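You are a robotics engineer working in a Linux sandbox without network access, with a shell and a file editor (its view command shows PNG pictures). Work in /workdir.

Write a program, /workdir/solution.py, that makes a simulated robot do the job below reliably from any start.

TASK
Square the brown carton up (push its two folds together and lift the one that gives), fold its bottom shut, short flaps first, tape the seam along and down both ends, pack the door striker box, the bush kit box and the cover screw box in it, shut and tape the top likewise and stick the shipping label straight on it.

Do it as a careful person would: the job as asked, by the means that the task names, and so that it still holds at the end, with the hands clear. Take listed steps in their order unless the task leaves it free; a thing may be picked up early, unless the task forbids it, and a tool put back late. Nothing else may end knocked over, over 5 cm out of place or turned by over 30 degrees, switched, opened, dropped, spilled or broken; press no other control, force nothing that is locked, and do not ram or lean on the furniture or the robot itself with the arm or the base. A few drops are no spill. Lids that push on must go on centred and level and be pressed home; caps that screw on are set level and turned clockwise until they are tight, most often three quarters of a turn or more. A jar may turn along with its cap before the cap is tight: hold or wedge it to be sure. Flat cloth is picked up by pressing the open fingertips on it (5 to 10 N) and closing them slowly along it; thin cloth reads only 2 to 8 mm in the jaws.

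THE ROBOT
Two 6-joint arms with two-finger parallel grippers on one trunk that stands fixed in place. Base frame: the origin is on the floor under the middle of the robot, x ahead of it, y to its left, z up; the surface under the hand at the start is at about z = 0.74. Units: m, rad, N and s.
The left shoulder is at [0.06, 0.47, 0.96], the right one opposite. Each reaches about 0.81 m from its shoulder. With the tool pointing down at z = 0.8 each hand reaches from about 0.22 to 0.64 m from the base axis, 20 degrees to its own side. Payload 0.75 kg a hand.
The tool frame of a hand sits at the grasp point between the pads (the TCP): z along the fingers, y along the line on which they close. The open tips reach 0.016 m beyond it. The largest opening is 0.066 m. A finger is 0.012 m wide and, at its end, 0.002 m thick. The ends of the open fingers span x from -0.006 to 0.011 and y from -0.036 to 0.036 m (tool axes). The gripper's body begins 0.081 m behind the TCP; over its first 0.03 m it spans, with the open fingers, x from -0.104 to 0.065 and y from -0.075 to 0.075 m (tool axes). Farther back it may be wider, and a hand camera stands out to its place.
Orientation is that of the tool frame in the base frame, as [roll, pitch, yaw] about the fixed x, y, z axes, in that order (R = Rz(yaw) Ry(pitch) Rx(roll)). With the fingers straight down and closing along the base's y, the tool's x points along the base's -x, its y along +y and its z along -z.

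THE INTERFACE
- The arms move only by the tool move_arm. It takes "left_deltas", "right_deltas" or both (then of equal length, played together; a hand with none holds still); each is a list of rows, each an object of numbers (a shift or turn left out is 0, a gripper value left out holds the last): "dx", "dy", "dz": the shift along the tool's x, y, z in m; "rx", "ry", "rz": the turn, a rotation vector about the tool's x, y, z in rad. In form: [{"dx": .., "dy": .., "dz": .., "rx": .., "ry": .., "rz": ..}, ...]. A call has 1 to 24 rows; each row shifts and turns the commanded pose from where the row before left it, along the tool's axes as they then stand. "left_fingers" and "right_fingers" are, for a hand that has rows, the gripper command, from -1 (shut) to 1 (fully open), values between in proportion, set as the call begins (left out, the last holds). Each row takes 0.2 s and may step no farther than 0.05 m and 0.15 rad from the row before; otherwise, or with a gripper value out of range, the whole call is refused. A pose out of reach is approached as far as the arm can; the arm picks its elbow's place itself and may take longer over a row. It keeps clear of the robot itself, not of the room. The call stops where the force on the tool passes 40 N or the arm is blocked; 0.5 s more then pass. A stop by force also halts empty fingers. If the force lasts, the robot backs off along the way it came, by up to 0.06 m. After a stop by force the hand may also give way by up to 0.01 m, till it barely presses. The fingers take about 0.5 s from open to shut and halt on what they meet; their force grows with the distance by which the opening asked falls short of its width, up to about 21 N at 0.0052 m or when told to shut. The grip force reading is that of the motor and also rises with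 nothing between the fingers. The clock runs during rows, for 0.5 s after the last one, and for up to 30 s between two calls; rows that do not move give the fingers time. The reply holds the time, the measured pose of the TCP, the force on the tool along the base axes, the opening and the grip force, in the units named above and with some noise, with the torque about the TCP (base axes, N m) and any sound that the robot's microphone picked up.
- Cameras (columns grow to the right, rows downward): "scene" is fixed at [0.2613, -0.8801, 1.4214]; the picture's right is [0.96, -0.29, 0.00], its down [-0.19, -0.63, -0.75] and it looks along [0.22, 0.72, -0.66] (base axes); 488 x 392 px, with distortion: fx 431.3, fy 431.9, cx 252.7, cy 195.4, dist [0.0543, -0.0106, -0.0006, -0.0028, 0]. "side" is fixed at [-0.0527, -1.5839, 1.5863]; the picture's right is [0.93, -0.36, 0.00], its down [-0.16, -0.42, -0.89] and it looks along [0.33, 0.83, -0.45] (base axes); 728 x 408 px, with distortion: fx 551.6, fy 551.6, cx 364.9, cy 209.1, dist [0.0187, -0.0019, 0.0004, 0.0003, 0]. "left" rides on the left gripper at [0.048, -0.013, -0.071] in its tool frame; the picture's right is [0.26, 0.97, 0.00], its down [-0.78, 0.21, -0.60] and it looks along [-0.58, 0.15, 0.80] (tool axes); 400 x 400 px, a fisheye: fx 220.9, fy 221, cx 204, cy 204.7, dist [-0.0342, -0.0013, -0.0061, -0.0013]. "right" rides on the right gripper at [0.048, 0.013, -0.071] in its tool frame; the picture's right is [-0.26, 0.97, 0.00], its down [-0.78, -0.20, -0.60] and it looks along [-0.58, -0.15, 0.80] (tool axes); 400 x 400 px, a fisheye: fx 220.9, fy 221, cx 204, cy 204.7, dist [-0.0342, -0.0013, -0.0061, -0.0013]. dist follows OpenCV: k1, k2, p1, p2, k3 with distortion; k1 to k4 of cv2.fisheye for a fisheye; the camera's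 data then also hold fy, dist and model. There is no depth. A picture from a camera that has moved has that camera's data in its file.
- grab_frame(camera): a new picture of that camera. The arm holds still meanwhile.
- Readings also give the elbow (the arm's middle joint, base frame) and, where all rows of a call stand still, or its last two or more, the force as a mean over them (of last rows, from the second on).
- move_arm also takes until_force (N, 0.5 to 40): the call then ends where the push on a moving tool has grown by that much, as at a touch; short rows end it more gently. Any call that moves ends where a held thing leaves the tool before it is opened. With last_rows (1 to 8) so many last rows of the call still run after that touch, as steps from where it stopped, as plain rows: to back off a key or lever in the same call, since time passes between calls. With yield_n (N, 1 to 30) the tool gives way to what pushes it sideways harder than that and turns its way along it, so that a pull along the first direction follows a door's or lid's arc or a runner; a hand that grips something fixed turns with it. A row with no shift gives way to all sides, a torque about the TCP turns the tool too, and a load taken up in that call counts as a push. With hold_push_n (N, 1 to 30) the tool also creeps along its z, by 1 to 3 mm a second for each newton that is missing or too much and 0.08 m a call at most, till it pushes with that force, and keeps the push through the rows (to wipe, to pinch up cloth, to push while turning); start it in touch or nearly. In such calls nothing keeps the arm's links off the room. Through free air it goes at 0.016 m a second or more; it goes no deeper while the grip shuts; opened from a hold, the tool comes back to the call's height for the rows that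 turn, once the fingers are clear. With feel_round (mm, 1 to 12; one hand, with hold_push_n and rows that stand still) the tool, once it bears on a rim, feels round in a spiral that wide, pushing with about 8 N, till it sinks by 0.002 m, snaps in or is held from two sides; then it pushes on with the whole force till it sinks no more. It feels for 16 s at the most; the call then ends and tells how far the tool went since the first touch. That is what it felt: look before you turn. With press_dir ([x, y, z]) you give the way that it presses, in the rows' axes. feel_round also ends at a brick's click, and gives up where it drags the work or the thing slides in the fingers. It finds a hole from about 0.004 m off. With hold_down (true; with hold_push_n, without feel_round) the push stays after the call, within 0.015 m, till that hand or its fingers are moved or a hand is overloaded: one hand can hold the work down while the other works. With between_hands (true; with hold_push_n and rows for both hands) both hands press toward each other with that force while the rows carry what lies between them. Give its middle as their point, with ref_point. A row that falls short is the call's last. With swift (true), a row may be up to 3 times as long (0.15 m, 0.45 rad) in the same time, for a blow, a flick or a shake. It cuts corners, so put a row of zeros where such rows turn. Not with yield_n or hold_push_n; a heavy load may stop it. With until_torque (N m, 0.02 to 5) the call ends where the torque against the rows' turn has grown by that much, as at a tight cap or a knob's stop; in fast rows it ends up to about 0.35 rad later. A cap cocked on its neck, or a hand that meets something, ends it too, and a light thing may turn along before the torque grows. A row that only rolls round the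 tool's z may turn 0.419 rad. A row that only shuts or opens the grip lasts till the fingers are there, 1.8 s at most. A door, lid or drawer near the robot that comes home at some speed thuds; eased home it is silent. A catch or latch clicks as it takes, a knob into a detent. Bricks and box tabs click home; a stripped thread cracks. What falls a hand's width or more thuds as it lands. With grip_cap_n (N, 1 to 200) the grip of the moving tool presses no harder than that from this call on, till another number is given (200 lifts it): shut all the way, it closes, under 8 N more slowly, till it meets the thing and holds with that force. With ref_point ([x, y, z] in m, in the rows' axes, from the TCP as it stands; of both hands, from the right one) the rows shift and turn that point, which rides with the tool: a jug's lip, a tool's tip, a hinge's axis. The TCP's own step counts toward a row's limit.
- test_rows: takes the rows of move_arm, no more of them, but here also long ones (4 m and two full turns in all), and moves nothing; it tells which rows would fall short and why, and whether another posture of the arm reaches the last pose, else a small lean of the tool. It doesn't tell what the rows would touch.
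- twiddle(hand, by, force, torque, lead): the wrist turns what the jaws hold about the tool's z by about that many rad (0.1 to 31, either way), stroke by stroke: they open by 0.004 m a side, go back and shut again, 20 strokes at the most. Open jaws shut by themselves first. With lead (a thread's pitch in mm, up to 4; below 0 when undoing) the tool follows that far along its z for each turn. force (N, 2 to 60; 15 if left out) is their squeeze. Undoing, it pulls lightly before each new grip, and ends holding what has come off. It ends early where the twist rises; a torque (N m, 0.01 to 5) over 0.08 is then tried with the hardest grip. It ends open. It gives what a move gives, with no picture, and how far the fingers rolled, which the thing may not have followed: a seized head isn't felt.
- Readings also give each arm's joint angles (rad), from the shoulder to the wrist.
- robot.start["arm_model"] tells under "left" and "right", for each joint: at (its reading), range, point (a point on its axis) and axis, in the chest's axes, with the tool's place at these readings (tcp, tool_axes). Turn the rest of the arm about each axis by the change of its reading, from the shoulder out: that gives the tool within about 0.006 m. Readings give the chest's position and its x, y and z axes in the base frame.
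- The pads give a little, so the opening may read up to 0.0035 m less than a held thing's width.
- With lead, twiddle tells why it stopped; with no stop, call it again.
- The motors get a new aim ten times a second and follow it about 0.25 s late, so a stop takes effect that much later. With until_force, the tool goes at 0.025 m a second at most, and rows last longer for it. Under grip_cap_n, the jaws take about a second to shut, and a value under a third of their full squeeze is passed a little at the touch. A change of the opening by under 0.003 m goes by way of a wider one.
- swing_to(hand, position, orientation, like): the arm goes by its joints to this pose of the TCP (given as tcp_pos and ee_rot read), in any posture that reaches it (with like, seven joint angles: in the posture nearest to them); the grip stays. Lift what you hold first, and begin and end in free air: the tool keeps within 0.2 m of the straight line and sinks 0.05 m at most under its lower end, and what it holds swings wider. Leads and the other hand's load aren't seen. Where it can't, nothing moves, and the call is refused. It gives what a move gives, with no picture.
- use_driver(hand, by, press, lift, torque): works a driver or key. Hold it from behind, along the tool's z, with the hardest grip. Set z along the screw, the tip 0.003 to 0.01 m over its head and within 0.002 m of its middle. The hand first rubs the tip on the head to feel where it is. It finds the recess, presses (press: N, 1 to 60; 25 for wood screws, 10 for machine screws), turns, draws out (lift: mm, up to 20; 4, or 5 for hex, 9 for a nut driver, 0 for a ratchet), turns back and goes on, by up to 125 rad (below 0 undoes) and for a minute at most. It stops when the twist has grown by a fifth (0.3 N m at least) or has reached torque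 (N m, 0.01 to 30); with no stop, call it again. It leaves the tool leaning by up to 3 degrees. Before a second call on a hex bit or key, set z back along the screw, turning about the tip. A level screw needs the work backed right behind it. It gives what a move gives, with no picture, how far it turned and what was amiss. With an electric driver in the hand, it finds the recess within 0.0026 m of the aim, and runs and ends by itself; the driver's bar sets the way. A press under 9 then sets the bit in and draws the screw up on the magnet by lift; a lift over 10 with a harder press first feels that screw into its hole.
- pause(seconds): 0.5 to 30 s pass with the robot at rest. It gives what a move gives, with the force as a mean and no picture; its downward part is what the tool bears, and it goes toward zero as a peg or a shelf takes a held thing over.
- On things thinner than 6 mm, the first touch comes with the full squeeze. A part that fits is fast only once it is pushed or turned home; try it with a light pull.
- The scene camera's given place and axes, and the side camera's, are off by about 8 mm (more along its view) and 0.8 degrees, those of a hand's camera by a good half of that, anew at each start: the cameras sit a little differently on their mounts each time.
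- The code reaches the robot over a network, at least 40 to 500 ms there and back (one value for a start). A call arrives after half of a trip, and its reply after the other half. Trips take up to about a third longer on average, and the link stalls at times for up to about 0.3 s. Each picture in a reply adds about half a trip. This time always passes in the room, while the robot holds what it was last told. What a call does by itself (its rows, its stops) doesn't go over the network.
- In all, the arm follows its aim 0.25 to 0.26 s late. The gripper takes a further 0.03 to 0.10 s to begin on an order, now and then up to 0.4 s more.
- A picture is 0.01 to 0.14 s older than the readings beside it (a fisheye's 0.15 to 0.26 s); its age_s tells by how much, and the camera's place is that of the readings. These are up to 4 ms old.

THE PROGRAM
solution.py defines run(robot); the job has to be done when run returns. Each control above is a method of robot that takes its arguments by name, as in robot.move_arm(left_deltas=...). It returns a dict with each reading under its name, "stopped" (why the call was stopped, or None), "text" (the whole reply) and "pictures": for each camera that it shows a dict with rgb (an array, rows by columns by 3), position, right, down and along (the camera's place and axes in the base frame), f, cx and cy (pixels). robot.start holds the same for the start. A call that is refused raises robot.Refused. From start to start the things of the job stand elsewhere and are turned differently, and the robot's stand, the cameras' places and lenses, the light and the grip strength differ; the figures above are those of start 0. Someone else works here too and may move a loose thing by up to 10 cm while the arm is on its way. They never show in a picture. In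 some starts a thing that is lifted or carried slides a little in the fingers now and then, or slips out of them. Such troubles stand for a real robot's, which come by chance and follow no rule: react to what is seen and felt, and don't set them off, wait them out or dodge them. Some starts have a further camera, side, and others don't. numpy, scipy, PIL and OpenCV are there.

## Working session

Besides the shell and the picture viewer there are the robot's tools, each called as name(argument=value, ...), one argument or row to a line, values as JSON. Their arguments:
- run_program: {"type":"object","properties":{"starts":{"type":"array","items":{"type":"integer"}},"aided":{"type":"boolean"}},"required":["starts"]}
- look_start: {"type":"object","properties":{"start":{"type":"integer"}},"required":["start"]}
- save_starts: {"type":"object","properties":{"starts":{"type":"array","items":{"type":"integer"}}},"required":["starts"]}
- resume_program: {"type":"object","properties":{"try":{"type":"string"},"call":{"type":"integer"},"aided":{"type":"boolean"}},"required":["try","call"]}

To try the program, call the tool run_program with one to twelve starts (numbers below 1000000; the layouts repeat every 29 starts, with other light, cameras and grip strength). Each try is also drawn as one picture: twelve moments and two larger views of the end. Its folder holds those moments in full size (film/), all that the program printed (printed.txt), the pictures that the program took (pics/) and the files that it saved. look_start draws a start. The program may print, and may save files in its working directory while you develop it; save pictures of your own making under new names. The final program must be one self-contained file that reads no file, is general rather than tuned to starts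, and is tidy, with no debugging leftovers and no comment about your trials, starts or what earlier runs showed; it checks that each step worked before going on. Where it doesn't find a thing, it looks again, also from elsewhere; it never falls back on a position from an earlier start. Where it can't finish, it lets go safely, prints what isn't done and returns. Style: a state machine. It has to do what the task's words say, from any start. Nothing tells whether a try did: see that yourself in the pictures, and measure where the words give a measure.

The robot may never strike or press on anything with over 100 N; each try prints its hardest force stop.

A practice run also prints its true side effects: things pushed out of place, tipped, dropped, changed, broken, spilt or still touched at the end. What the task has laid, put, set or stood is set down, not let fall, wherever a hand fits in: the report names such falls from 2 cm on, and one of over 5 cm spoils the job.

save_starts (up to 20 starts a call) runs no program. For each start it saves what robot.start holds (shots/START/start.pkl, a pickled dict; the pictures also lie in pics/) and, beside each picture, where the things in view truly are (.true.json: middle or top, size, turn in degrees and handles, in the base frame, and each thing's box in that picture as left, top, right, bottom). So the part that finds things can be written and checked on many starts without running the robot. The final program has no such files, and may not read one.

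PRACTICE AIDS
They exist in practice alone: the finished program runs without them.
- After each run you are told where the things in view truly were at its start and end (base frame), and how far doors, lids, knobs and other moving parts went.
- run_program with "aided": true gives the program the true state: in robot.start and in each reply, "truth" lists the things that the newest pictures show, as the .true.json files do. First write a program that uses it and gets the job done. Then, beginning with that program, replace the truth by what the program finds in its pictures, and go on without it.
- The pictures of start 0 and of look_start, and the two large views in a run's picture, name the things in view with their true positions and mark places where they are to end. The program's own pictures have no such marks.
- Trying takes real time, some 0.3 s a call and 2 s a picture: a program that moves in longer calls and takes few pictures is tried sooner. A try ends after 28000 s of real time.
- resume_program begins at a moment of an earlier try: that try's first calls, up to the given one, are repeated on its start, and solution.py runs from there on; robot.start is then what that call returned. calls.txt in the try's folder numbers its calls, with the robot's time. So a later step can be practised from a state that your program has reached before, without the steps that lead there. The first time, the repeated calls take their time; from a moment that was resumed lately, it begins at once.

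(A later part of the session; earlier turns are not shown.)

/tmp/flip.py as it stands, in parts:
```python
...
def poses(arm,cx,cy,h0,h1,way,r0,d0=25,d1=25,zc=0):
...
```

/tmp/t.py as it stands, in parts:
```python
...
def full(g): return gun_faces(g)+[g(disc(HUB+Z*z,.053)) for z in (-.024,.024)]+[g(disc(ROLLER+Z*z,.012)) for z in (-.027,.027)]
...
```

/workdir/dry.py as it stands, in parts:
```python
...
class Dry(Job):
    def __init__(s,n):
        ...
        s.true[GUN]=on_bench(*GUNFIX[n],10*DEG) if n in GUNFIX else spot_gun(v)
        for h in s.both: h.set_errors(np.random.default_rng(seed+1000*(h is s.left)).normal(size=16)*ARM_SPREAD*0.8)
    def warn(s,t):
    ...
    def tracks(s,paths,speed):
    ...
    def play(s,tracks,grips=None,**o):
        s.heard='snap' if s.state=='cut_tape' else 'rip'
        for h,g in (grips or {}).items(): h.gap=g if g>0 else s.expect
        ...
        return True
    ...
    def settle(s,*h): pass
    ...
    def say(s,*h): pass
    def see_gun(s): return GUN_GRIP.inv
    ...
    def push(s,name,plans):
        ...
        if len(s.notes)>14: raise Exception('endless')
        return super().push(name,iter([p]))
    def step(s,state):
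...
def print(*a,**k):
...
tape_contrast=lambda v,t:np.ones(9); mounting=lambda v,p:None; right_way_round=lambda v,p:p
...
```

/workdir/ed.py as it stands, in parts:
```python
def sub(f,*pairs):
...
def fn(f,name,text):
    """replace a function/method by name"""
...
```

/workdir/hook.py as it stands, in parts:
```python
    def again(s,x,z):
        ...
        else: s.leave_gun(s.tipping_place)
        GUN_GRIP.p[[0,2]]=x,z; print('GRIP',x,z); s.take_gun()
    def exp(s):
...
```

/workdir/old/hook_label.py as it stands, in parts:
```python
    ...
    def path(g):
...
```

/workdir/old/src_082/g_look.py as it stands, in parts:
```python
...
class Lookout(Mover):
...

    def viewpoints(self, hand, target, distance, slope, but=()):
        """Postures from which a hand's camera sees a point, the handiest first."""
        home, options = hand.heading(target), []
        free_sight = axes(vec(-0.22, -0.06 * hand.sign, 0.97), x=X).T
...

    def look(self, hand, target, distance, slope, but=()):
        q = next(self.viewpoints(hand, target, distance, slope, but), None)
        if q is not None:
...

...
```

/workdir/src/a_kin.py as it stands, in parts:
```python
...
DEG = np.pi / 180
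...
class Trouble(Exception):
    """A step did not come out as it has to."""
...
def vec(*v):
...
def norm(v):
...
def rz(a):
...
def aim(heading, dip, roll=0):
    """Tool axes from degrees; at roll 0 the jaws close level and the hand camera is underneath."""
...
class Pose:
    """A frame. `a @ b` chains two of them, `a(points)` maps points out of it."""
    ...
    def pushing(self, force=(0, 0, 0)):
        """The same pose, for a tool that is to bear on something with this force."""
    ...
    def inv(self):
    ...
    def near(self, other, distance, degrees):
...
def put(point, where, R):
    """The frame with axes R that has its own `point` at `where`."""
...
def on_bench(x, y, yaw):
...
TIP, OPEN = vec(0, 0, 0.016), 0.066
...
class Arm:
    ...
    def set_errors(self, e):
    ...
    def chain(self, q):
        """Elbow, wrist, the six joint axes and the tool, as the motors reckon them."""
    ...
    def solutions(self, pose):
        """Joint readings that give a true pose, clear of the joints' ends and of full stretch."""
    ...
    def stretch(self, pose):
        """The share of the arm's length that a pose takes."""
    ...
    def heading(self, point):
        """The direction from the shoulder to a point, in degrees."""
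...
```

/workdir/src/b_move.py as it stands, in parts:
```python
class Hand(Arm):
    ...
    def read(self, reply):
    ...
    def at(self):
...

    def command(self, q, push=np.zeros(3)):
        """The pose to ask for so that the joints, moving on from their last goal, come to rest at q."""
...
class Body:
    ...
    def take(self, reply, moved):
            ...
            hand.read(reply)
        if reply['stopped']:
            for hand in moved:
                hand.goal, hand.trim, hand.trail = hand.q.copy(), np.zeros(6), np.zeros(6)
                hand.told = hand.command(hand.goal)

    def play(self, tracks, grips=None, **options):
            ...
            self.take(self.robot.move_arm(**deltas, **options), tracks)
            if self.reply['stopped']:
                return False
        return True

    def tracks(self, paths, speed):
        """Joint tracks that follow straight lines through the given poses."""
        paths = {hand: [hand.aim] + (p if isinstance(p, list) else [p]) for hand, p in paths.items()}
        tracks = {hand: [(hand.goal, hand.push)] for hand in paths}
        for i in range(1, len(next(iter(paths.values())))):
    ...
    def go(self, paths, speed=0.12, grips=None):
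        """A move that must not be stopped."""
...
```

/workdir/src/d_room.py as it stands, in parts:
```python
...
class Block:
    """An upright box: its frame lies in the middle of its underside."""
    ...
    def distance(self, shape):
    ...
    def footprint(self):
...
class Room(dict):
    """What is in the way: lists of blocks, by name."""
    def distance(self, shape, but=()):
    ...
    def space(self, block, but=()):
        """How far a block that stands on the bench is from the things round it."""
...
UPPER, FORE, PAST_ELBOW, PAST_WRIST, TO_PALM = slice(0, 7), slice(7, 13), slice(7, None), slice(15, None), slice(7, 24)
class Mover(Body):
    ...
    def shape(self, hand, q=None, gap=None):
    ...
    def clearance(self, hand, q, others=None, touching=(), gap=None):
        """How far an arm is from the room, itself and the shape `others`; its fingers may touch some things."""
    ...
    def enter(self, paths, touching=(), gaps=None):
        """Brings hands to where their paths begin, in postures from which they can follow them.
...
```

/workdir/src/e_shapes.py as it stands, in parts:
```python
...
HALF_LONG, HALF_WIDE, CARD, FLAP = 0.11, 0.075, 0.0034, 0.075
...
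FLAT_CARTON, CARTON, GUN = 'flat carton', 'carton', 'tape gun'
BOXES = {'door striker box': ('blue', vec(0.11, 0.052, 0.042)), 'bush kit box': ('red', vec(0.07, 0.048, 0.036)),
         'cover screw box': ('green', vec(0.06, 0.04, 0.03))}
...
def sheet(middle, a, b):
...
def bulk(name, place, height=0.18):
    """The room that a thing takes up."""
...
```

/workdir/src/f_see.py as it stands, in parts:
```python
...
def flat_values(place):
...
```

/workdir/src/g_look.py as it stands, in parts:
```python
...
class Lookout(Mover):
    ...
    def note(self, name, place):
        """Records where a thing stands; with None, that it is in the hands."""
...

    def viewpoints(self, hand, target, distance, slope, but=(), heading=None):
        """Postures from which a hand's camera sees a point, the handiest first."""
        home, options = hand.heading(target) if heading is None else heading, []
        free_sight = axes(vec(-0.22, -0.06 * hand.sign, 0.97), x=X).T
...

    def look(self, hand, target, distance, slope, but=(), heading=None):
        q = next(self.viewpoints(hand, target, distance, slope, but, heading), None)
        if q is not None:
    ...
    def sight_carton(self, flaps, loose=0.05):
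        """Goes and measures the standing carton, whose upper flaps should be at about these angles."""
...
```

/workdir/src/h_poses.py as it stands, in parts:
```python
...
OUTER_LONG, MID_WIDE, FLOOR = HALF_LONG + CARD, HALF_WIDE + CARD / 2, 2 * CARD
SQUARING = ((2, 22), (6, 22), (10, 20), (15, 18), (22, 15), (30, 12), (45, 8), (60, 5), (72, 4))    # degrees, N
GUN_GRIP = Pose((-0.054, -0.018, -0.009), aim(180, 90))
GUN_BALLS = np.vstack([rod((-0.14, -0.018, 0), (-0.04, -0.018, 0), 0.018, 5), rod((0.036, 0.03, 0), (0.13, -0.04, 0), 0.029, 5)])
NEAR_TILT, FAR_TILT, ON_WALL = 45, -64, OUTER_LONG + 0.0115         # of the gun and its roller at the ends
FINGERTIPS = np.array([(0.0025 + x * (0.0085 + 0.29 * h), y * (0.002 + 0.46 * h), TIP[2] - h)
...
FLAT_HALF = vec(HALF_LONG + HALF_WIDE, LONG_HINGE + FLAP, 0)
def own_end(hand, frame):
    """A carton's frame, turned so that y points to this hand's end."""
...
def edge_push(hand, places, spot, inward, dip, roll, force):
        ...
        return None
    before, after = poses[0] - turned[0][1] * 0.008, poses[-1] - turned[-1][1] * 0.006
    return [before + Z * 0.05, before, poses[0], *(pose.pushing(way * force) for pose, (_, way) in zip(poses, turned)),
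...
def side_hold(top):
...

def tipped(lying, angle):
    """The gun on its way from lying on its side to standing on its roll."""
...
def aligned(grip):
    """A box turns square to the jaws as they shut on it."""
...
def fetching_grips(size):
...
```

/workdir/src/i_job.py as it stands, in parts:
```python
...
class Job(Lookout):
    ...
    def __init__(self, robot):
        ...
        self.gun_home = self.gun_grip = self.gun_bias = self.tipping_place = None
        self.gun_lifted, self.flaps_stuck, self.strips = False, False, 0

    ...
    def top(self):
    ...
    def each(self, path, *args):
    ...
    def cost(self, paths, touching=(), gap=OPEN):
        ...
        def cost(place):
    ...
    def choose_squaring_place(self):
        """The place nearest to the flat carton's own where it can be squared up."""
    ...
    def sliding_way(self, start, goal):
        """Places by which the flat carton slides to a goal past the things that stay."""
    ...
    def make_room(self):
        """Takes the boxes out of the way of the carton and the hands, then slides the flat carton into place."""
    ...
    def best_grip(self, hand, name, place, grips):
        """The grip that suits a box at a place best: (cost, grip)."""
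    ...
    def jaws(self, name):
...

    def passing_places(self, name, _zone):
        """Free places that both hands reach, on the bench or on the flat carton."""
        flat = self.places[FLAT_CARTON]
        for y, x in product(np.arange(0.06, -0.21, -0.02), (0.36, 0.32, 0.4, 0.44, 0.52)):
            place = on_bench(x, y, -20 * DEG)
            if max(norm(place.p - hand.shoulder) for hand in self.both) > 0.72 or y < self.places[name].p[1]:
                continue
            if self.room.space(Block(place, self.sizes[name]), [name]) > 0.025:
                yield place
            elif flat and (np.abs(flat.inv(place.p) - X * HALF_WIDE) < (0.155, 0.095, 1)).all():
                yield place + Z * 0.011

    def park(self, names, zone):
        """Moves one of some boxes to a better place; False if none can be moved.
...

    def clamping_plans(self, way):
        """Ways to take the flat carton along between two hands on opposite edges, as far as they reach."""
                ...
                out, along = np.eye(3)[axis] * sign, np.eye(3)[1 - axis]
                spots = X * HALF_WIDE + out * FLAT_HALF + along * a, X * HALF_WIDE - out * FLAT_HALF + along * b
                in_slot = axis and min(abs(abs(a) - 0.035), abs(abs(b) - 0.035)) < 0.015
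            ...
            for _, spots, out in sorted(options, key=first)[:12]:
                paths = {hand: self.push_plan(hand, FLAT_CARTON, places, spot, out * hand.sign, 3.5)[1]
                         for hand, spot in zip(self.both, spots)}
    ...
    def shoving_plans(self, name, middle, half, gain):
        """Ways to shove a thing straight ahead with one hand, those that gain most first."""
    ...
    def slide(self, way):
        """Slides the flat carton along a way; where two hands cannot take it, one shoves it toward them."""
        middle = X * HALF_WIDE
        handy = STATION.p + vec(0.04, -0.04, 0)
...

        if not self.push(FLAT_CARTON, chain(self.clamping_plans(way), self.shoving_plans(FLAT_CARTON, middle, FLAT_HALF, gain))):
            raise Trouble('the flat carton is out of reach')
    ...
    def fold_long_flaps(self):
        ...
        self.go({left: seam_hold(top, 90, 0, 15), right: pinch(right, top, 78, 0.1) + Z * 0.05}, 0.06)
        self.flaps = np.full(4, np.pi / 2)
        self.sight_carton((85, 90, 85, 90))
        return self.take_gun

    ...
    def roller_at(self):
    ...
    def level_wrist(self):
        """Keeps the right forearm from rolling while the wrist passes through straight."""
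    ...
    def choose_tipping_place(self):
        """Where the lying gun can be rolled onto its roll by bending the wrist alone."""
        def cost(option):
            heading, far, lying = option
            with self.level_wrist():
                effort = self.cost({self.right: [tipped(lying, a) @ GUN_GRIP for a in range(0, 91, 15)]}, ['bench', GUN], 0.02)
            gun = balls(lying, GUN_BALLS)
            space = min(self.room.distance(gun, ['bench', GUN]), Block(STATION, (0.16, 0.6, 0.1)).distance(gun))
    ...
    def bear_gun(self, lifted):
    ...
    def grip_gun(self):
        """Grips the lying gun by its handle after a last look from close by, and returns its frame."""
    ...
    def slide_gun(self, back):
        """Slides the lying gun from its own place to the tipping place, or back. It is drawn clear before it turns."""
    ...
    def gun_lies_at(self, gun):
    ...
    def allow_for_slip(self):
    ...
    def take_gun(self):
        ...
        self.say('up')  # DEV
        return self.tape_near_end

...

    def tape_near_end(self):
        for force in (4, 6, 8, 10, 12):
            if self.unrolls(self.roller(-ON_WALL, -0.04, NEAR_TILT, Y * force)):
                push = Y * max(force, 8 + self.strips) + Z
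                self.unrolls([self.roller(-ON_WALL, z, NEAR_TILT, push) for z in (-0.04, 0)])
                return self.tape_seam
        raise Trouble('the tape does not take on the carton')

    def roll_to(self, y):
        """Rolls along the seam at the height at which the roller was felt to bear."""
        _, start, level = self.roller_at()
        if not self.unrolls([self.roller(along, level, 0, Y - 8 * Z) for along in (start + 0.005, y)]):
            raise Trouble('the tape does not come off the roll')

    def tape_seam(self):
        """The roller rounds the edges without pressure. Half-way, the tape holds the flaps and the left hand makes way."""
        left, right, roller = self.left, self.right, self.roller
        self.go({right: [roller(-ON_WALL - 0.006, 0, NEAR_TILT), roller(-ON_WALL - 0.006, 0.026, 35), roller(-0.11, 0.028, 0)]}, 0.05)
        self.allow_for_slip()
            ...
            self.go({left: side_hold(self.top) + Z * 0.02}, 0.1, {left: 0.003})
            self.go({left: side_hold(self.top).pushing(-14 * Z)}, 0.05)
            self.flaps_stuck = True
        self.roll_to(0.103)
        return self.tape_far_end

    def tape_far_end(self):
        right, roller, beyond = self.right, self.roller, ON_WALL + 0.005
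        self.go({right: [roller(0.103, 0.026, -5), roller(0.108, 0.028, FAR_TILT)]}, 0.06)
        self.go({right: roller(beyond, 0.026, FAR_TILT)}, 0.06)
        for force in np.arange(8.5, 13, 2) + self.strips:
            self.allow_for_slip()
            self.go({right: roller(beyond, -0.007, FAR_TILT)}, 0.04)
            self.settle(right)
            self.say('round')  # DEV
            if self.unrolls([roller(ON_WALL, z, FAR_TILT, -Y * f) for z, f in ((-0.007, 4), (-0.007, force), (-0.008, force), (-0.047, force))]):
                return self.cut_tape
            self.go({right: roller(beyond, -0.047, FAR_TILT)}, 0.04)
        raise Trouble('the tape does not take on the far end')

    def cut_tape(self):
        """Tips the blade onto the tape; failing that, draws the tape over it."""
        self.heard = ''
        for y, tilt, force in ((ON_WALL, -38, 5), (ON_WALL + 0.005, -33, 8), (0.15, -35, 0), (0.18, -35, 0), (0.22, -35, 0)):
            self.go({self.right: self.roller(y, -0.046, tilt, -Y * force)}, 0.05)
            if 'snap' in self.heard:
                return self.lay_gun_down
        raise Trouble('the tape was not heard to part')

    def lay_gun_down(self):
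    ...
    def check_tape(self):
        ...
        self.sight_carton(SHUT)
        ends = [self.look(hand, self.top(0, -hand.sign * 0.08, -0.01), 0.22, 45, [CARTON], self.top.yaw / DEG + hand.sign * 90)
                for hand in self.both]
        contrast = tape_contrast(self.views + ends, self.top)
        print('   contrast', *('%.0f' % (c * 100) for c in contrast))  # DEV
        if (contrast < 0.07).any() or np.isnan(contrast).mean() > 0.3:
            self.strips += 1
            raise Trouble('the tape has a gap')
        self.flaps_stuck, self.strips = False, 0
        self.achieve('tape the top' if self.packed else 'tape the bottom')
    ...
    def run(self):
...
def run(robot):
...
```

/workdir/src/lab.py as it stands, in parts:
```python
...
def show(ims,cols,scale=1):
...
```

```bash
cd /workdir && export OMP_NUM_THREADS=1 OPENBLAS_NUM_THREADS=1; python3 - <<'E'
from ed import *
sub('h',"GUN_GRIP = Pose((-0.054, -0.018, -0.009), aim(180, 90))","GUN_GRIP = Pose((-0.047, -0.018, 0.002), aim(180, 90))",
"NEAR_TILT, FAR_TILT, ON_WALL = 45, -64, OUTER_LONG + 0.0115         # of the gun and its roller at the ends",
"NEAR_TILT, EDGE_TILT, FAR_TILT = 56, 75, -64    # of the gun, so that it presses along its length and does not twist\nON_WALL, HOLDING = OUTER_LONG + 0.0115, 18      # the roller's place at the ends; the left hand's force meanwhile",
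'''def tipped(lying, angle):''','''def facing_end(hand, top):
    """From here a hand's camera sees the end wall between the open fingers."""
    return [own_end(hand, top) @ put(TIP, (0, OUTER_LONG + 0.07, 0.01), aim(-90, 55))]


def tipped(lying, angle):''')
sub('b','''        if reply['stopped']:
            for hand in moved:
                hand.goal, hand.trim, hand.trail = hand.q.copy(), np.zeros(6), np.zeros(6)
                hand.told = hand.command(hand.goal)
''','''        if reply['stopped']:
            for hand in moved:
                hand.start_afresh()
''','''    def command(self, q, push=np.zeros(3)):''','''    def start_afresh(self):
        """Takes the place where the hand has ended up for the one where it is meant to be."""
        self.goal, self.trim, self.trail = self.q.copy(), np.zeros(6), np.zeros(6)
        self.told = self.command(self.goal)

    def command(self, q, push=np.zeros(3)):''',
'''            if self.reply['stopped']:
                return False
        return True
''','''            if self.reply['stopped']:
                return False
        for hand in tracks:
            if 'out of reach' in self.reply['text'] and not hand.at.near(hand.aim, 0.04, 15):
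                hand.start_afresh()
                raise Trouble(f'the {hand.side} hand has left its path')
        return True
''')
fn('i','take_gun','''    def tip_gun(self, angles):
        """Rolls the gun on the rim of its roll. The rows step over the posture in which the wrist is straight."""
        right = self.right
        with self.level_wrist():
            track = self.tracks({right: [tipped(self.tipping_place, a) @ self.gun_grip for a in angles]}, 0.008)[right]
        bends = [round((q[4] + right.trim[4]) / 0.14) for q, _ in track]
        if not self.play({right: [step for step, a, b in zip(track[1:-1], bends, bends[1:]) if a != b] + track[-1:]}):
            raise Trouble('the tape gun does not tip')

    def take_gun(self):
        """Slides the gun to where it can be tipped, grips it afresh and rolls it up onto its roll."""
        left, right = self.left, self.right
        if not left.busy:
            hold = side_hold(self.top)
            self.enter({left: [hold + Z * 0.05, hold]}, [CARTON], {left: 0.003})
            self.go({left: [hold, hold.pushing(-HOLDING * Z)]}, 0.06)
        self.sight_carton((88, 90, 88, 90))
        if not (self.gun_home and self.gun_lies_at(self.tipping_place)):
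            gun = self.grip_gun()
            self.gun_home, self.tipping_place = self.gun_home or gun, self.choose_tipping_place()
            self.slide_gun(back=False)
        self.grip_gun()
        self.go({right: self.tipping_place @ self.gun_grip}, 0.05)
        self.gun_bias = self.see_gun().inv @ self.gun_grip.inv
        self.say('grasp', 0)  # DEV
        self.tip_gun(range(10, 91, 10))
        self.bear_gun(True)
        self.go({right: [right.aim + Z * 0.03, self.roller(-0.19, -0.025, NEAR_TILT)]}, 0.07)
        self.allow_for_slip()
        self.say('up')  # DEV
        return self.tape_near_end
''')
fn('i','unrolls','''    def bear_on_end(self, y, stages):
        """Presses the roller on an end wall at y through stages of (z, tilt, force), while the left hand
        holds the carton against it. Returns the y at which the roller bears."""
        hold, R = self.left.aim, self.top.R
        self.go({self.right: [self.roller(y, z, tilt, vec(0, 1, 0.15) * force) for z, tilt, force in stages],
                 self.left: [hold.pushing(R @ vec(0, -np.clip(force, -5, 5), -HOLDING)) for *_, force in stages]}, 0.035)
        self.say('roll')  # DEV
        return self.roller_at()[1]
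''')
fn('i','tape_near_end','''    def tape_near_end(self):
        """Presses harder and harder till the tape is heard to take, then rolls up the wall where it was felt."""
        self.heard = ''
        self.go({self.right: self.roller(-ON_WALL - 0.007, -0.037, NEAR_TILT)}, 0.05)
        self.settle(self.right)
        for force in range(3, 16, 2):
            wall = self.bear_on_end(-ON_WALL, [(-0.037, NEAR_TILT, force)])
            if 'rip' in self.heard:
                wall = self.bear_on_end(wall, [(-0.037, NEAR_TILT, 6), (0.001, EDGE_TILT, 7)])
                self.bear_on_end(wall - 0.004, [(0.001, EDGE_TILT, 0)])
                self.note(CARTON, self.places[CARTON] @ Pose(Y * np.clip(wall + ON_WALL - 0.002, -0.012, 0.012)))
                return self.tape_seam
        raise Trouble('the tape does not take on the carton')
''')
fn('i','roll_to','''    def roll_to(self, y):
        """Rolls along the seam at the height at which the roller was felt to bear."""
        _, start, level = self.roller_at()
        self.heard = ''
        self.go({self.right: [self.roller(along, level, 0, Y - 8 * Z) for along in (start + 0.005, y)]}, 0.035)
        self.say('roll')  # DEV
        if 'rip' not in self.heard or 'snap' in self.heard:
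            raise Trouble('the tape does not run on along the seam')
''')
sub('i',"[roller(-ON_WALL - 0.006, 0, NEAR_TILT), roller(-ON_WALL - 0.006, 0.026, 35), roller(-0.11, 0.028, 0)]}, 0.05)","[roller(-ON_WALL - 0.006, 0.026, NEAR_TILT), roller(-0.11, 0.028, 0)]}, 0.05)",
"side_hold(self.top).pushing(-14 * Z)","side_hold(self.top).pushing(-HOLDING * Z)",
'''        self.flaps = np.full(4, np.pi / 2)
        self.sight_carton((85, 90, 85, 90))
''','',
'''        ends = [self.look(hand, self.top(0, -hand.sign * 0.08, -0.01), 0.22, 45, [CARTON], self.top.yaw / DEG + hand.sign * 90)
                for hand in self.both]
        contrast = tape_contrast(self.views + ends, self.top)''','''        self.enter(self.each(facing_end, self.top))
        contrast = tape_contrast([*self.views, *map(self.picture, HANDS)], self.top)''')
fn('i','tape_far_end','''    def tape_far_end(self):
        right, roller, beyond = self.right, self.roller, ON_WALL + 0.006
        self.go({right: [roller(0.103, 0.026, -5), roller(0.108, 0.028, FAR_TILT), roller(beyond, 0.026, FAR_TILT)]}, 0.06)
        self.heard = ''
        for force in (5.5, 8):
            self.allow_for_slip()
            self.go({right: roller(beyond, -0.007, FAR_TILT)}, 0.04)
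            self.settle(right)
            self.say('round')  # DEV
            wall = self.bear_on_end(ON_WALL, [(-0.007, FAR_TILT, 1.5 - force)])
            self.bear_on_end(wall, [(z, FAR_TILT, -force) for z in (-0.007, -0.048)])
            if self.heard:
                break
            self.bear_on_end(beyond, [(-0.048, FAR_TILT, 0)])
        return self.lay_gun_down if 'snap' in self.heard else self.cut_tape
''')
fn('i','cut_tape','''    def cut_tape(self):
        """Tips the blade onto the tape; failing that, draws the tape over it."""
        for y, tilt, force in ((ON_WALL, -38, 5), (ON_WALL + 0.005, -33, 8), (0.15, -35, 0), (0.18, -35, 0), (0.22, -35, 0)):
            self.bear_on_end(y, [(-0.046, tilt, -force)])
            if 'snap' in self.heard:
                self.bear_on_end(y + 0.012, [(-0.046, tilt, 0)])
                return self.lay_gun_down
        raise Trouble('the tape was not heard to part')
''')
sub('i','''        with self.level_wrist():
            self.go({right: [tipped(lying, a) @ grip for a in range(80, -1, -10)]}, 0.08)
''','''        self.tip_gun(range(80, -1, -10))
''',"self.gun_lifted, self.flaps_stuck, self.strips = False, False, 0","self.gun_lifted = self.flaps_stuck = False",
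'''            self.strips += 1
''','',"self.flaps_stuck, self.strips = False, 0","self.flaps_stuck = False")
sub('g',"slope, but=(), heading=None):\n        \"\"\"Postures","slope, but=()):\n        \"\"\"Postures","hand.heading(target) if heading is None else heading, []","hand.heading(target), []",
"def look(self, hand, target, distance, slope, but=(), heading=None):","def look(self, hand, target, distance, slope, but=()):","slope, but, heading), None)","slope, but), None)")
E
cat ed.py; time python3 dry.py 13 18 20 22; ./pv.py 083_56 3 1 make_room:scene >/dev/null 2>&1; ls runs/083_start56/film | head -20
```

```text
def sub(f,*pairs):
    import glob
    p=glob.glob('/workdir/src/'+f+'_*.py')[0] if len(f)==1 else '/workdir/'+f; s=open(p).read()
    for a,b in zip(pairs[::2],pairs[1::2]):
        if s.count(a)!=1: raise SystemExit(f'{f}: {s.count(a)} matches for {a[:70]!r}')
        s=s.replace(a,b)
    open(p,'w').write(s)
def fn(f,name,text):
    """replace a function/method by name"""
    import glob,re
    p=glob.glob('/workdir/src/'+f+'_*.py')[0]; L=open(p).read().split('\n')
    idx=[i for i,l in enumerate(L) if re.match(r'(    )?def '+name+r'\(',l)]
    if len(idx)!=1: raise SystemExit(f'{name}: {len(idx)} defs')
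    i=idx[0]; ind=len(L[i])-len(L[i].lstrip()); k=i+1
    while k<len(L) and (not L[k].strip() or len(L[k])-len(L[k].lstrip())>ind): k+=1
    while not L[k-1].strip(): k-=1
    new=text.strip('\n').split('\n') if text.strip() else []
    if not new: k+=1 if ind else 2
    open(p,'w').write('\n'.join(L[:i]+new+L[k:]))
13 FAIL lay_gun_down Trouble('the right hand cannot follow its path at [ 0.573 -0.602  0.79 ]') ['track = self.tracks({right: [tipped(self.tipping_place, a) @ self.gun_'] park-ld, push-b-l(60,0), park-lb, push-f-lr(30,0) t412 p44 cpu16
18 FAIL lay_gun_down Trouble('the right hand cannot follow its path at [ 0.56  -0.598  0.796]') ['track = self.tracks({right: [tipped(self.tipping_place, a) @ self.gun_'] park-ld t360 p39 cpu10
20 FAIL lay_gun_down Trouble('the right hand cannot follow its path at [ 0.559 -0.606  0.792]') ['track = self.tracks({right: [tipped(self.tipping_place, a) @ self.gun_'] park-lb, park-ld, push-f-lr(97,32) t388 p42 cpu12
22 OK park-ld, park-lc, push-b-r(59,0), park-lb, lay_gun_down:r lean12 t889 p87 cpu18
00_0s.png
01_19s.png
02_46s.png
03_81s.png
04_103s.png
05_130s.png
06_163s.png
07_206s.png
08_256s.png
09_334s.png
10_421s.png
11_508s.png
real	0m34.624s
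user	0m57.707s
sys	0m0.160s
```

```bash
cd /workdir && export OMP_NUM_THREADS=1 OPENBLAS_NUM_THREADS=1; python3 - <<'E'
from ed import *
fn('i','tip_gun','''    def tip_gun(self, angles):
        """Rolls the gun on the rim of its roll. The rows step over the posture in which the wrist is straight."""
        right = self.right
        with self.level_wrist():
            track = self.tracks({right: [tipped(self.tipping_place, a) @ self.gun_grip for a in angles]}, 0.08)[right]
        coarse = [right.goal, *map(first, track)]
        fine = np.linspace(coarse[:-1], coarse[1:], 12, axis=1).reshape(-1, 6)
        bends = np.round((fine[:, 4] + right.trim[4]) / 0.14)
        if not self.play({right: [(q,) for q in fine[np.diff(bends, append=np.inf) != 0]]}):
            raise Trouble('the tape gun does not tip')
''')
E
time python3 dry.py 13 18 20 22; cat src/plan_view.py; ./pv.py 083_56 3 1 123 126 137
```

```text
13 OK park-ld, push-b-l(60,0), park-lb, push-f-lr(30,0) t877 p88 cpu19
18 OK park-ld t822 p83 cpu13
20 OK park-lb, park-ld, push-f-lr(97,32) t855 p86 cpu15
22 OK park-ld, park-lc, push-b-r(59,0), park-lb t894 p87 cpu16
exec(open('/workdir/dry.py').read().split("def one")[0])
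def topview(j,room=None,k=260,extra=()):
    im=np.full((int(0.78*k),int(1.25*k),3),255,np.uint8)
    P=lambda p:np.int32(np.c_[(0.5-p[:,1])*k,(0.93-p[:,0])*k])
    col={FLAT_CARTON:(200,150,80),CARTON:(150,100,0),GUN:(255,120,0),'label':(60,60,60),'leaflet':(180,180,180),'door striker box':(0,0,255),'bush kit box':(255,0,0),'cover screw box':(0,160,0)}
    for n,bl in (room or j.room).items():
        for b in bl:
            if n in col: cv2.fillPoly(im,[P(b.frame(sheet((0,0,0),X*b.half[0],Y*b.half[1])))],col[n])
    cv2.polylines(im,[P(STATION(sheet((0,0,0),X*.078,Y*.113)))],1,(0,0,0)); cv2.polylines(im,[P(np.array([(.22,.42),(.22,-.75)]))],1,(0,0,0))
    for e in extra: cv2.polylines(im,[P(e)],1,(255,0,255))
    cv2.putText(im,str(j.n),(2,14),0,.5,(0,0,0)); im[:,-1]=0; im[-1]=0
    return im
if __name__=='__main__':
    ims=[]
    for n in range(29):
        j=Dry(n)
        for k in ('leaflet',*j.true): j.note(k,j.true[k])
        ims.append(topview(j,k=200))
    show(ims,5)
real	0m36.055s
user	1m5.040s
sys	0m0.067s
```

View /workdir/runs/083_start56/film/08_256s.png

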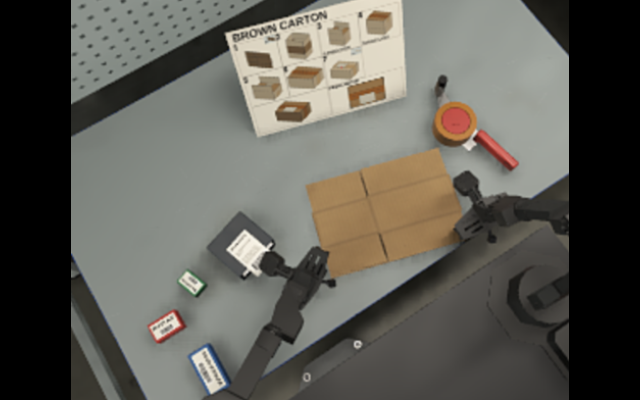

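```bash
cd /workdir && export OMP_NUM_THREADS=1 OPENBLAS_NUM_THREADS=1; cat > src/replan.py <<'E'
exec(open('/workdir/src/plan_view.py').read().split("if __name__")[0]); print=_p
class _Un(pickle.Unpickler):
    def persistent_load(s,n): return globals()[n]
def load(run,k):
    j=Dry(int(run.split('_')[1])); n,name,d=_Un(open('/workdir/runs/%s/ck%02d.pkl'%(run.replace('_','_start'),k),'rb')).load(); d.pop('failed',0); j.__dict__.update(d); j.state=name; return j
Dev=Dry
fv=lambda p:(flat_values(p)*(1e3,1e3,1/DEG)).round()
E
python3 - <<'E'
exec(open('/workdir/src/replan.py').read())
for k in (5,6,7,8):
    j=load('083_56',k); s=j.places[FLAT_CARTON]; g=j.choose_squaring_place(); w=j.sliding_way(s,g)
    print(k,'way',[fv(p).tolist() for p in w])
    paths,end=next(j.clamping_plans(w),(None,None))
    if paths:
        print(' end',fv(end))
        for h,p in paths.items(): print('  ',h.side,(s.inv(p[2](TIP))*1e3).round(),p[2].R[:,2].round(2),max(map(h.stretch,p)).__round__(3))
show([topview(j,k=400,extra=[g(sheet(X*HALF_WIDE,X*FLAT_HALF[0],Y*FLAT_HALF[1]))])],1)
E
grep -n "def bulk" -A22 src/*.py | cut -d- -f3- | head -30
```

```text
5 way [[452.0, -284.0, -114.0], [434.0, -247.0, -108.0], [416.0, -237.0, -102.0], [398.0, -228.0, -96.0], [380.0, -220.0, -90.0]]
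 end [ 380. -220.  -90.]
   left [-110.  -60.   10.] [ 0.4  -0.65 -0.64] 0.95
   right [265. -60.   2.] [ 0.09 -0.01 -1.  ] 0.412
6 way [[450.0, -248.0, -108.0], [427.0, -238.0, -102.0], [404.0, -228.0, -96.0], [380.0, -220.0, -90.0]]
 end [ 380. -220.  -90.]
   left [-120.  -90.    2.] [ 0.21 -0.37 -0.91] 0.955
   right [265. -90.   2.] [ 0.09  0.   -1.  ] 0.365
7 way [[450.0, -247.0, -107.0], [427.0, -238.0, -101.0], [403.0, -228.0, -96.0], [380.0, -220.0, -90.0]]
 end [ 380. -220.  -90.]
   left [-120.  -90.    2.] [ 0.21 -0.37 -0.91] 0.954
   right [265. -90.   2.] [ 0.09  0.   -1.  ] 0.365
8 way [[448.0, -249.0, -106.0], [426.0, -238.0, -101.0], [403.0, -229.0, -95.0], [380.0, -220.0, -90.0]]
 end [ 380. -220.  -90.]
   left [-120.  -90.    2.] [ 0.21 -0.37 -0.91] 0.954
   right [265. -90.   2.] [ 0.09 -0.   -1.  ] 0.365
src/e_shapes.py:79:def bulk(name, place, height=0.18):
    """The room that a thing takes up."""
    parts = {FLAT_CARTON: [(HALF_WIDE, 0, (0.37, 0.252, 0.012))], CARTON: [(0, 0, (0.157, 0.227, height))],
             GUN: [(-0.09, -0.018, (0.125, 0.024, 0.046)), (0.028, 0.009, (0.12, 0.1, 0.058)), (0.11, -0.035, (0.09, 0.06, 0.058))],
             'label': [(FEEDER_SET, 0, FEEDER), (-0.035, 0, (0.03, LABEL[1], FEEDER[2]))],
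             'leaflet': [(0.095 + 0.018 * k, 0, (0.19 - 0.036 * k, 0.42, 0.067 * (k + 1))) for k in range(4)]}
    return [Block(place @ Pose((x, y, 0)), size) for x, y, size in parts[name]]
```

View /workdir/v/m.png

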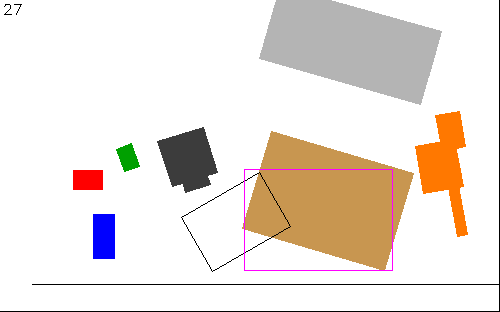

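```bash
cd /workdir && export OMP_NUM_THREADS=1 OPENBLAS_NUM_THREADS=1; python3 - <<'E'
exec(open('/workdir/src/replan.py').read())
ims=[]
for k in (2,4,5):
    j=load('083_55',k); g=j.choose_squaring_place(); ims.append(topview(j,k=330,extra=[g(sheet(X*HALF_WIDE,X*FLAT_HALF[0],Y*FLAT_HALF[1]))])[:,:300])
n='bush kit box'; P=j.places[n]; print(j.sizes[n],fv(P),j.room['label'][1].distance(Block(P,j.sizes[n]).footprint()))
for h in j.both:
    o=[]
    for g in fetching_grips(j.sizes[n]):
        qs=h.solutions(P@g)
        c=[(round(1e3*j.clearance(h,q,None,['bench',n],j.jaws(n))),min((k for k in j.room if k not in('bench',n) and j.room[k]),key=lambda k:min(b.distance(j.shape(h,q,j.jaws(n))[PAST_ELBOW]) for b in j.room[k]))[:4]) for q in qs]
        if c: o.append(max(c))
    print(h.side,sorted(o)[::-1][:8], j.best_grip(h,n,P,fetching_grips)[0])
show(ims,3)
E
```

```text
[0.07  0.048 0.036] [504.  55.  98.] 0.01250373845604282
left [(-9, 'labe'), (-11, 'labe'), (-11, 'labe'), (-14, 'labe'), (-15, 'labe'), (-15, 'labe'), (-15, 'labe'), (-16, 'labe')] inf
right [(17, 'flat'), (-11, 'flat')] 2.42420897528333
```

View /workdir/v/m.png

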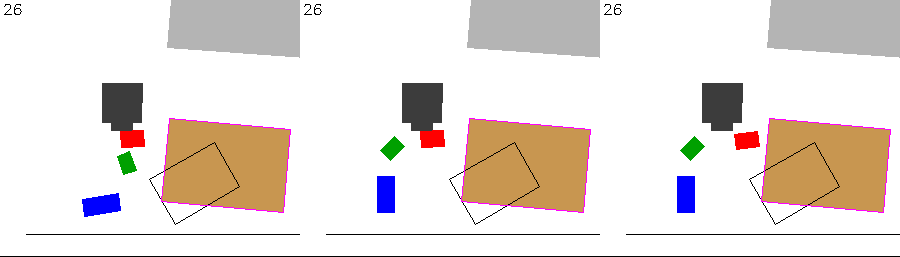

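```bash
cd /workdir; export OMP_NUM_THREADS=1 OPENBLAS_NUM_THREADS=1; python3 - <<'E'
exec(open('/workdir/src/replan.py').read())
j=load('083_55',5); n='bush kit box'; P=j.places[n]; h=j.right
c,g=j.best_grip(h,n,P,fetching_grips); held=aligned(g); print((P@g).R[:,2].round(2),g(TIP), h.stretch(P@g))
o=[]
for pl in j.passing_places(n,None):
    o.append((fv(pl).tolist(),round(pl.p[2],3),[round(j.cost({h:[pl@Pose(R=rz(t))@held+Z*.07,pl@Pose(R=rz(t))@held]},['bench',FLAT_CARTON,n],j.jaws(n)),1) for t in (0,np.pi)]))
for x in o[:14]: print(x)
print(len(o))
E
```

```text
[ 0.09  0.7  -0.71] [-0.017  0.     0.021] 0.9262956408945052
([400.0, 60.0, -20.0], np.float64(0.74), [inf, inf])
([440.0, 60.0, -20.0], np.float64(0.74), [inf, inf])
2
```

```bash
cd /workdir && export OMP_NUM_THREADS=1 OPENBLAS_NUM_THREADS=1; nproc; python3 - <<'E'
from ed import *
fn('i','passing_places','''    def passing_places(self, name, _zone):
        """Free places, on the bench or on the flat carton, from which the left hand can take a box over."""
        flat = self.places[FLAT_CARTON]
        for yaw, y, x in product((-20, 20, 55, 90), np.arange(0.06, -0.21, -0.03), (0.36, 0.32, 0.4, 0.44, 0.52)):
            place = on_bench(x, y, yaw * DEG)
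            if flat and (np.abs(flat.inv(place.p) - X * HALF_WIDE) < (0.155, 0.095, 1)).all():
                place += Z * 0.011
            elif self.room.space(Block(place, self.sizes[name]), [name]) < 0.02:
                continue
            if max(norm(place.p - hand.shoulder) for hand in self.both) < 0.72 \\
                    and self.best_grip(self.left, name, place, fetching_grips)[0] < 6:
                yield place
''')
sub('i',"return self.cost({hand: path}, ['bench', name], self.jaws(name)) + 60 * max(0, hand.stretch(path[0]) - 0.95) \\\n                + 10","return self.cost({hand: path}, ['bench', name], self.jaws(name)) + 60 * max(0, hand.stretch(path[0]) - 0.95) \\\n                + 10",
"    def clamping_plans(self, way):","    def clamping_plans(self, way, force):",
"spots = X * HALF_WIDE + out * FLAT_HALF + along * a, X * HALF_WIDE - out * FLAT_HALF + along * b","edge = out * (FLAT_HALF - 0.003)\n                spots = X * HALF_WIDE + edge + along * a, X * HALF_WIDE - edge + along * b",
"out * hand.sign, 3.5)[1]","out * hand.sign, force)[1]",
'''        """Slides the flat carton along a way; where two hands cannot take it, one shoves it toward them."""''',
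'''        """Slides the flat carton along a way; where two hands cannot take it, one shoves it toward them.
        Each time that it has to be done again, the hands squeeze a little harder."""''',
'''        if not self.push(FLAT_CARTON, chain(self.clamping_plans(way), self.shoving_plans(FLAT_CARTON, middle, FLAT_HALF, gain))):''',
'''        self.slides += 1
        clamping = self.clamping_plans(way, min(3 + 1.5 * self.slides, 9))
        if not self.push(FLAT_CARTON, chain(clamping, self.shoving_plans(FLAT_CARTON, middle, FLAT_HALF, gain))):''',
"self.gun_lifted = self.flaps_stuck = False","self.gun_lifted, self.flaps_stuck, self.slides = False, False, 0")
sub('h',"poses[0] - turned[0][1] * 0.008, poses[-1] - turned[-1][1] * 0.006","poses[0] - turned[0][1] * 0.01, poses[-1] - turned[-1][1] * 0.008")
sub('dry.py',"        return super().push(name,iter([p]))","""        if p[0] and s.seed>28: p=p[0],p[1]@Pose(s.rng.normal(size=3)*(.004,.004,0),rz(s.rng.normal()*(.09 if name in BOXES else .03)))
        return super().push(name,iter([p]))""",
"        for h in s.both: h.set_errors(","""        s.seed=seed; s.rng=np.random.default_rng(seed)
        if seed>57:
            R=Room({k:[Block(p,s.sizes[k])] if k in BOXES else bulk(k,p) for k,p in s.true.items()}); k=list(BOXES)[s.rng.integers(3)]
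            for _ in range(50):
                p=s.true[k]@Pose(s.rng.uniform(-.06,.06,3)*(1,1,0),rz(s.rng.uniform(-.4,.4)))
                if R.space(Block(p,s.sizes[k]),[k])>.012 and p.p[0]>.28: s.true[k]=p; break
        for h in s.both: h.set_errors(""")
E
python3 - <<'E'
exec(open('/workdir/src/replan.py').read())
j=load('083_55',5); j.slides=0
for i in range(4):
    if j.make_room()!=j.make_room: break
print(j.notes)
E
(STOP=square_up python3 dry.py $(seq 29 86) > dry1.txt 2>&1 &) ; ./mk.py fails=3 limit=1500 stop=turn_over
```

```text
1
['park-rb', 'park-lb']
built 2439 lines
```

run_program(
  starts=[36,38,44,45,46,49,51,55,56,31,32,35],
  aided=true,
)

```text
start 36: the program ran to its end; ended at 538 s after 349 calls; force stops 0; side effects: none; picture: runs/086_start36/film.png
truly, at the start (base frame, m): brown carton middle [0.511, -0.05, 0.742], turned -91.0 degrees; door striker box middle [0.326, 0.18, 0.761], turned 179.0 degrees; brown carton inside top [0.467, -0.049, 0.818], turned -91.0 degrees; bush kit box middle [0.449, 0.121, 0.758], turned 2.0 degrees; cover screw box middle [0.612, 0.145, 0.755], turned -166.0 degrees; shipping label middle [0.541, 0.253, 0.815], turned -77.0 degrees; label feeder middle [0.573, 0.261, 0.777], turned -77.0 degrees; brown carton front bottom flap middle [0.423, -0.048, 0.742], turned to 0.0 degrees (shut 90.0, open 0.0); brown carton left bottom flap middle [0.427, -0.013, 0.748], turned to 0.0 degrees (shut 90.0, open 0.0); brown carton back bottom flap middle [0.42, -0.198, 0.751], turned to 0.0 degrees (shut 90.0, open 0.0); brown carton right bottom flap middle [0.423, -0.233, 0.744], turned to -0.0 degrees (shut 90.0, open 0.0); brown carton left wall middle [0.512, -0.015, 0.748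], turned to 2.0 degrees (shut 90.0, open 0.0); brown carton back wall middle [0.508, -0.2, 0.751], turned to 178.0 degrees (shut 90.0, open 0.0); brown carton right wall middle [0.508, -0.235, 0.744], turned to 2.0 degrees (shut 90.0, open 0.0)
truly, at the end (base frame, m): brown carton middle [0.307, -0.126, 0.866], turned -59.0 degrees; door striker box middle [0.293, 0.263, 0.761], turned 91.0 degrees; brown carton inside top [0.373, -0.087, 0.911], turned -59.0 degrees; bush kit box middle [0.391, 0.303, 0.758], turned -89.0 degrees; cover screw box middle [0.469, 0.358, 0.755], turned 78.0 degrees; shipping label middle [0.541, 0.253, 0.815], turned -77.0 degrees; brown carton right wall middle [0.432, -0.185, 0.866], turned to 87.9 degrees (shut 90.0, open 0.0); brown carton left wall middle [0.317, 0.007, 0.866], turned to 87.9 degrees (shut 90.0, open 0.0); brown carton right bottom flap middle [0.413, -0.151, 0.913], turned to 90.0 degrees (shut 90.0, open 0.0); brown carton left bottom flap middle [0.335, -0.026, 0.913], turned to 90.0 degrees (shut 90.0, open 0.0); brown carton right top flap middle [0.432, -0.185, 0.782], turned to -0.0 degrees (shut 90.0, open 0.0); brown carton left top flap middle [0.317, 0.007, 0.782], turned to 0.0 degrees (shut 90.0, open 0.0); brown carton back bottom flap middle [0.409, -0.071, 0.917], turned to 90.3 degrees (shut 90.0, open 0.0); brown carton front bottom flap middle [0.34, -0.107, 0.917], turned to 90.2 degrees (shut 90.0, open 0.0); brown carton back wall middle [0.441, -0.051, 0.866], turned to 92.1 degrees (shut 90.0, open 0.0); brown carton back top flap middle [0.441, -0.052, 0.778], turned to 0.2 degrees (shut 90.0, open 0.0)
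truly, parts that move: brown carton front bottom flap turns from 90 (shut) to 0 (open) degrees: 0 at the start, 0 to 90.3 on the way, 90.2 at the end; brown carton left bottom flap turns from 90 (shut) to 0 (open) degrees: 0 at the start, 0 to 126.9 on the way, 90 at the end; brown carton back bottom flap turns from 90 (shut) to 0 (open) degrees: 0 at the start, 0 to 90.3 on the way, 90.3 at the end; brown carton right bottom flap turns from 90 (shut) to 0 (open) degrees: -0 at the start, -0 to 127.1 on the way, 90 at the end; brown carton left wall turns from 90 (shut) to 0 (open) degrees: 2 at the start, 2 to 129.3 on the way, 87.9 at the end; brown carton back wall turns from 90 (shut) to 0 (open) degrees: 178 at the start, 50.7 to 178 on the way, 92.1 at the end; brown carton right wall turns from 90 (shut) to 0 (open) degrees: 2 at the start, 2 to 129.3 on the way, 87.9 at the end; brown carton left top flap turns from 90 (shut) to 0 (open) degrees: 0 at the start, 0 to 0 on the way, 0 at the end

start 38: the program ran to its end; ended at 590 s after 395 calls; force stops 0; side effects: sp carton back bottom is still touched; picture: runs/086_start38/film.png
truly, at the start (base frame, m): door striker box middle [0.343, 0.218, 0.761], turned 108.0 degrees; brown carton inside top [0.358, -0.144, 0.818], turned -85.0 degrees; bush kit box middle [0.407, 0.068, 0.758], turned 161.0 degrees; cover screw box middle [0.487, 0.19, 0.755], turned -140.0 degrees; shipping label middle [0.575, 0.057, 0.815], turned -123.0 degrees; brown carton back wall middle [0.416, -0.29, 0.751], turned to 178.0 degrees (shut 90.0, open 0.0); brown carton back top flap middle [0.504, -0.282, 0.751], turned to 0.0 degrees (shut 90.0, open 0.0); brown carton right wall middle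 [0.419, -0.325, 0.744], turned to 2.0 degrees (shut 90.0, open 0.0); brown carton back bottom flap middle [0.327, -0.297, 0.751], turned to 0.0 degrees (shut 90.0, open 0.0); brown carton left wall middle [0.399, -0.105, 0.748], turned to 2.0 degrees (shut 90.0, open 0.0); brown carton front top flap middle [0.491, -0.132, 0.742], turned to 0.0 degrees (shut 90.0, open 0.0); brown carton right top flap middle [0.503, -0.317, 0.744], turned to -0.0 degrees (shut 90.0, open 0.0); brown carton left top flap middle [0.484, -0.098, 0.748], turned to 0.0 degrees (shut 90.0, open 0.0); brown carton front bottom flap middle [0.314, -0.148, 0.742], turned to 0.0 degrees (shut 90.0, open 0.0); brown carton right bottom flap middle [0.334, -0.332, 0.744], turned to -0.0 degrees (shut 90.0, open 0.0); brown carton left bottom flap middle [0.315, -0.113, 0.748], turned to 0.0 degrees (shut 90.0, open 0.0)
truly, at the end (base frame, m): brown carton middle [0.31, -0.134, 0.866], turned -59.0 degrees; door striker box middle [0.343, 0.218, 0.761], turned 108.0 degrees; brown carton inside top [0.375, -0.094, 0.911], turned -59.0 degrees; bush kit box middle [0.442, 0.299, 0.758], turned -89.0 degrees; cover screw box middle [0.487, 0.19, 0.755], turned -140.0 degrees; shipping label middle [0.575, 0.057, 0.815], turned -123.0 degrees; brown carton back bottom flap middle [0.411, -0.079, 0.918], turned to 89.3 degrees (shut 90.0, open 0.0); brown carton left bottom flap middle [0.337, -0.034, 0.913], turned to 89.7 degrees (shut 90.0, open 0.0); brown carton back wall middle [0.444, -0.059, 0.866], turned to 92.5 degrees (shut 90.0, open 0.0); brown carton front bottom flap middle [0.342, -0.114, 0.917], turned to 89.8 degrees (shut 90.0, open 0.0); brown carton left wall middle [0.319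, -0.001, 0.866], turned to 87.5 degrees (shut 90.0, open 0.0); brown carton right bottom flap middle [0.416, -0.159, 0.913], turned to 89.7 degrees (shut 90.0, open 0.0); brown carton back top flap middle [0.444, -0.059, 0.778], turned to -0.4 degrees (shut 90.0, open 0.0); brown carton right wall middle [0.435, -0.192, 0.866], turned to 87.5 degrees (shut 90.0, open 0.0); brown carton left top flap middle [0.319, -0.001, 0.782], turned to 0.0 degrees (shut 90.0, open 0.0); brown carton front top flap middle [0.31, -0.133, 0.778], turned to 1.0 degrees (shut 90.0, open 0.0)
truly, parts that move: brown carton back wall turns from 90 (shut) to 0 (open) degrees: 178 at the start, 51.5 to 178 on the way, 92.5 at the end; brown carton back top flap turns from 90 (shut) to 0 (open) degrees: 0 at the start, -0.7 to 0.6 on the way, -0.4 at the end; brown carton right wall turns from 90 (shut) to 0 (open) degrees: 2 at the start, 2 to 128.5 on the way, 87.5 at the end; brown carton back bottom flap turns from 90 (shut) to 0 (open) degrees: 0 at the start, -0.2 to 90.3 on the way, 89.3 at the end; brown carton left wall turns from 90 (shut) to 0 (open) degrees: 2 at the start, 2 to 128.5 on the way, 87.5 at the end; brown carton front top flap turns from 90 (shut) to 0 (open) degrees: 0 at the start, -0.2 to 1.3 on the way, 1 at the end; brown carton right top flap turns from 90 (shut) to 0 (open) degrees: -0 at the start, -0 to -0 on the way, -0 at the end; brown carton left top flap turns from 90 (shut) to 0 (open) degrees: 0 at the start, 0 to 0 on the way, 0 at the end

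start 44: the program ran to its end; ended at 821 s after 500 calls; force stops 0; side effects: sp carton back bottom is still touched; sp gun is still touched; picture: runs/086_start44/film.png
truly, at the start (base frame, m): brown carton middle [0.406, -0.163, 0.742], turned -75.0 degrees; door striker box middle [0.431, 0.038, 0.761], turned -85.0 degrees; brown carton inside top [0.363, -0.175, 0.818], turned -75.0 degrees; bush kit box middle [0.589, 0.032, 0.758], turned -143.0 degrees; cover screw box middle [0.292, 0.099, 0.755], turned -165.0 degrees; shipping label middle [0.417, 0.203, 0.815], turned -54.0 degrees; brown carton back wall middle [0.445, -0.308, 0.751], turned to 178.0 degrees (shut 90.0, open 0.0); brown carton back bottom flap middle [0.359, -0.331, 0.751], turned to 0.0 degrees (shut 90.0, open 0.0); brown carton front bottom flap middle [0.32, -0.186, 0.742], turned to 0.0 degrees (shut 90.0, open 0.0); brown carton left wall middle [0.397, -0.129, 0.748], turned to 2.0 degrees (shut 90.0, open 0.0); brown carton right wall middle [0.454, -0.342, 0.744], turned to 2.0 degrees (shut 90.0, open 0.0); brown carton left bottom flap middle [0.315, -0.151, 0.748], turned to 0.0 degrees (shut 90.0, open 0.0); brown carton right bottom flap middle [0.372, -0.364, 0.744], turned to -0.0 degrees (shut 90.0, open 0.0); brown carton back top flap middle [0.531, -0.285, 0.751], turned to 0.0 degrees (shut 90.0, open 0.0); brown carton front top flap middle [0.492, -0.14, 0.742], turned to 0.0 degrees (shut 90.0, open 0.0); brown carton left top flap middle [0.479, -0.107, 0.748], turned to 0.0 degrees (shut 90.0, open 0.0)
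truly, at the end (base frame, m): brown carton middle [0.294, -0.122, 0.866], turned -64.0 degrees; door striker box middle [0.587, 0.27, 0.761], turned 134.0 degrees; brown carton inside top [0.363, -0.089, 0.911], turned -64.0 degrees; bush kit box middle [0.521, 0.093, 0.758], turned 90.0 degrees; cover screw box middle [0.325, 0.313, 0.755], turned 90.0 degrees; brown carton back bottom flap middle [0.401, -0.078, 0.917], turned to 90.0 degrees (shut 90.0, open 0.0); red tape gun middle [0.392, -0.136, 1.074], turned -167.0 degrees; brown carton back wall middle [0.435, -0.061, 0.866], turned to 92.6 degrees (shut 90.0, open 0.0); brown carton left bottom flap middle [0.331, -0.026, 0.913], turned to 89.7 degrees (shut 90.0, open 0.0); brown carton front bottom flap middle [0.328, -0.105, 0.917], turned to 89.7 degrees (shut 90.0, open 0.0); brown carton left wall middle [0.316, 0.009, 0.866], turned to 87.4 degrees (shut 90.0, open 0.0); brown carton right bottom flap middle [0.398, -0.157, 0.913], turned to 89.7 degrees (shut 90.0, open 0.0); brown carton back top flap middle [0.434, -0.062, 0.778], turned to 1.8 degrees (shut 90.0, open 0.0); brown carton right wall middle [0.413, -0.192, 0.866], turned to 87.4 degrees (shut 90.0, open 0.0); brown carton front top flap middle [0.294, -0.122, 0.778], turned to 1.0 degrees (shut 90.0, open 0.0); brown carton right top flap middle [0.413, -0.192, 0.782], turned to -0.0 degrees (shut 90.0, open 0.0)
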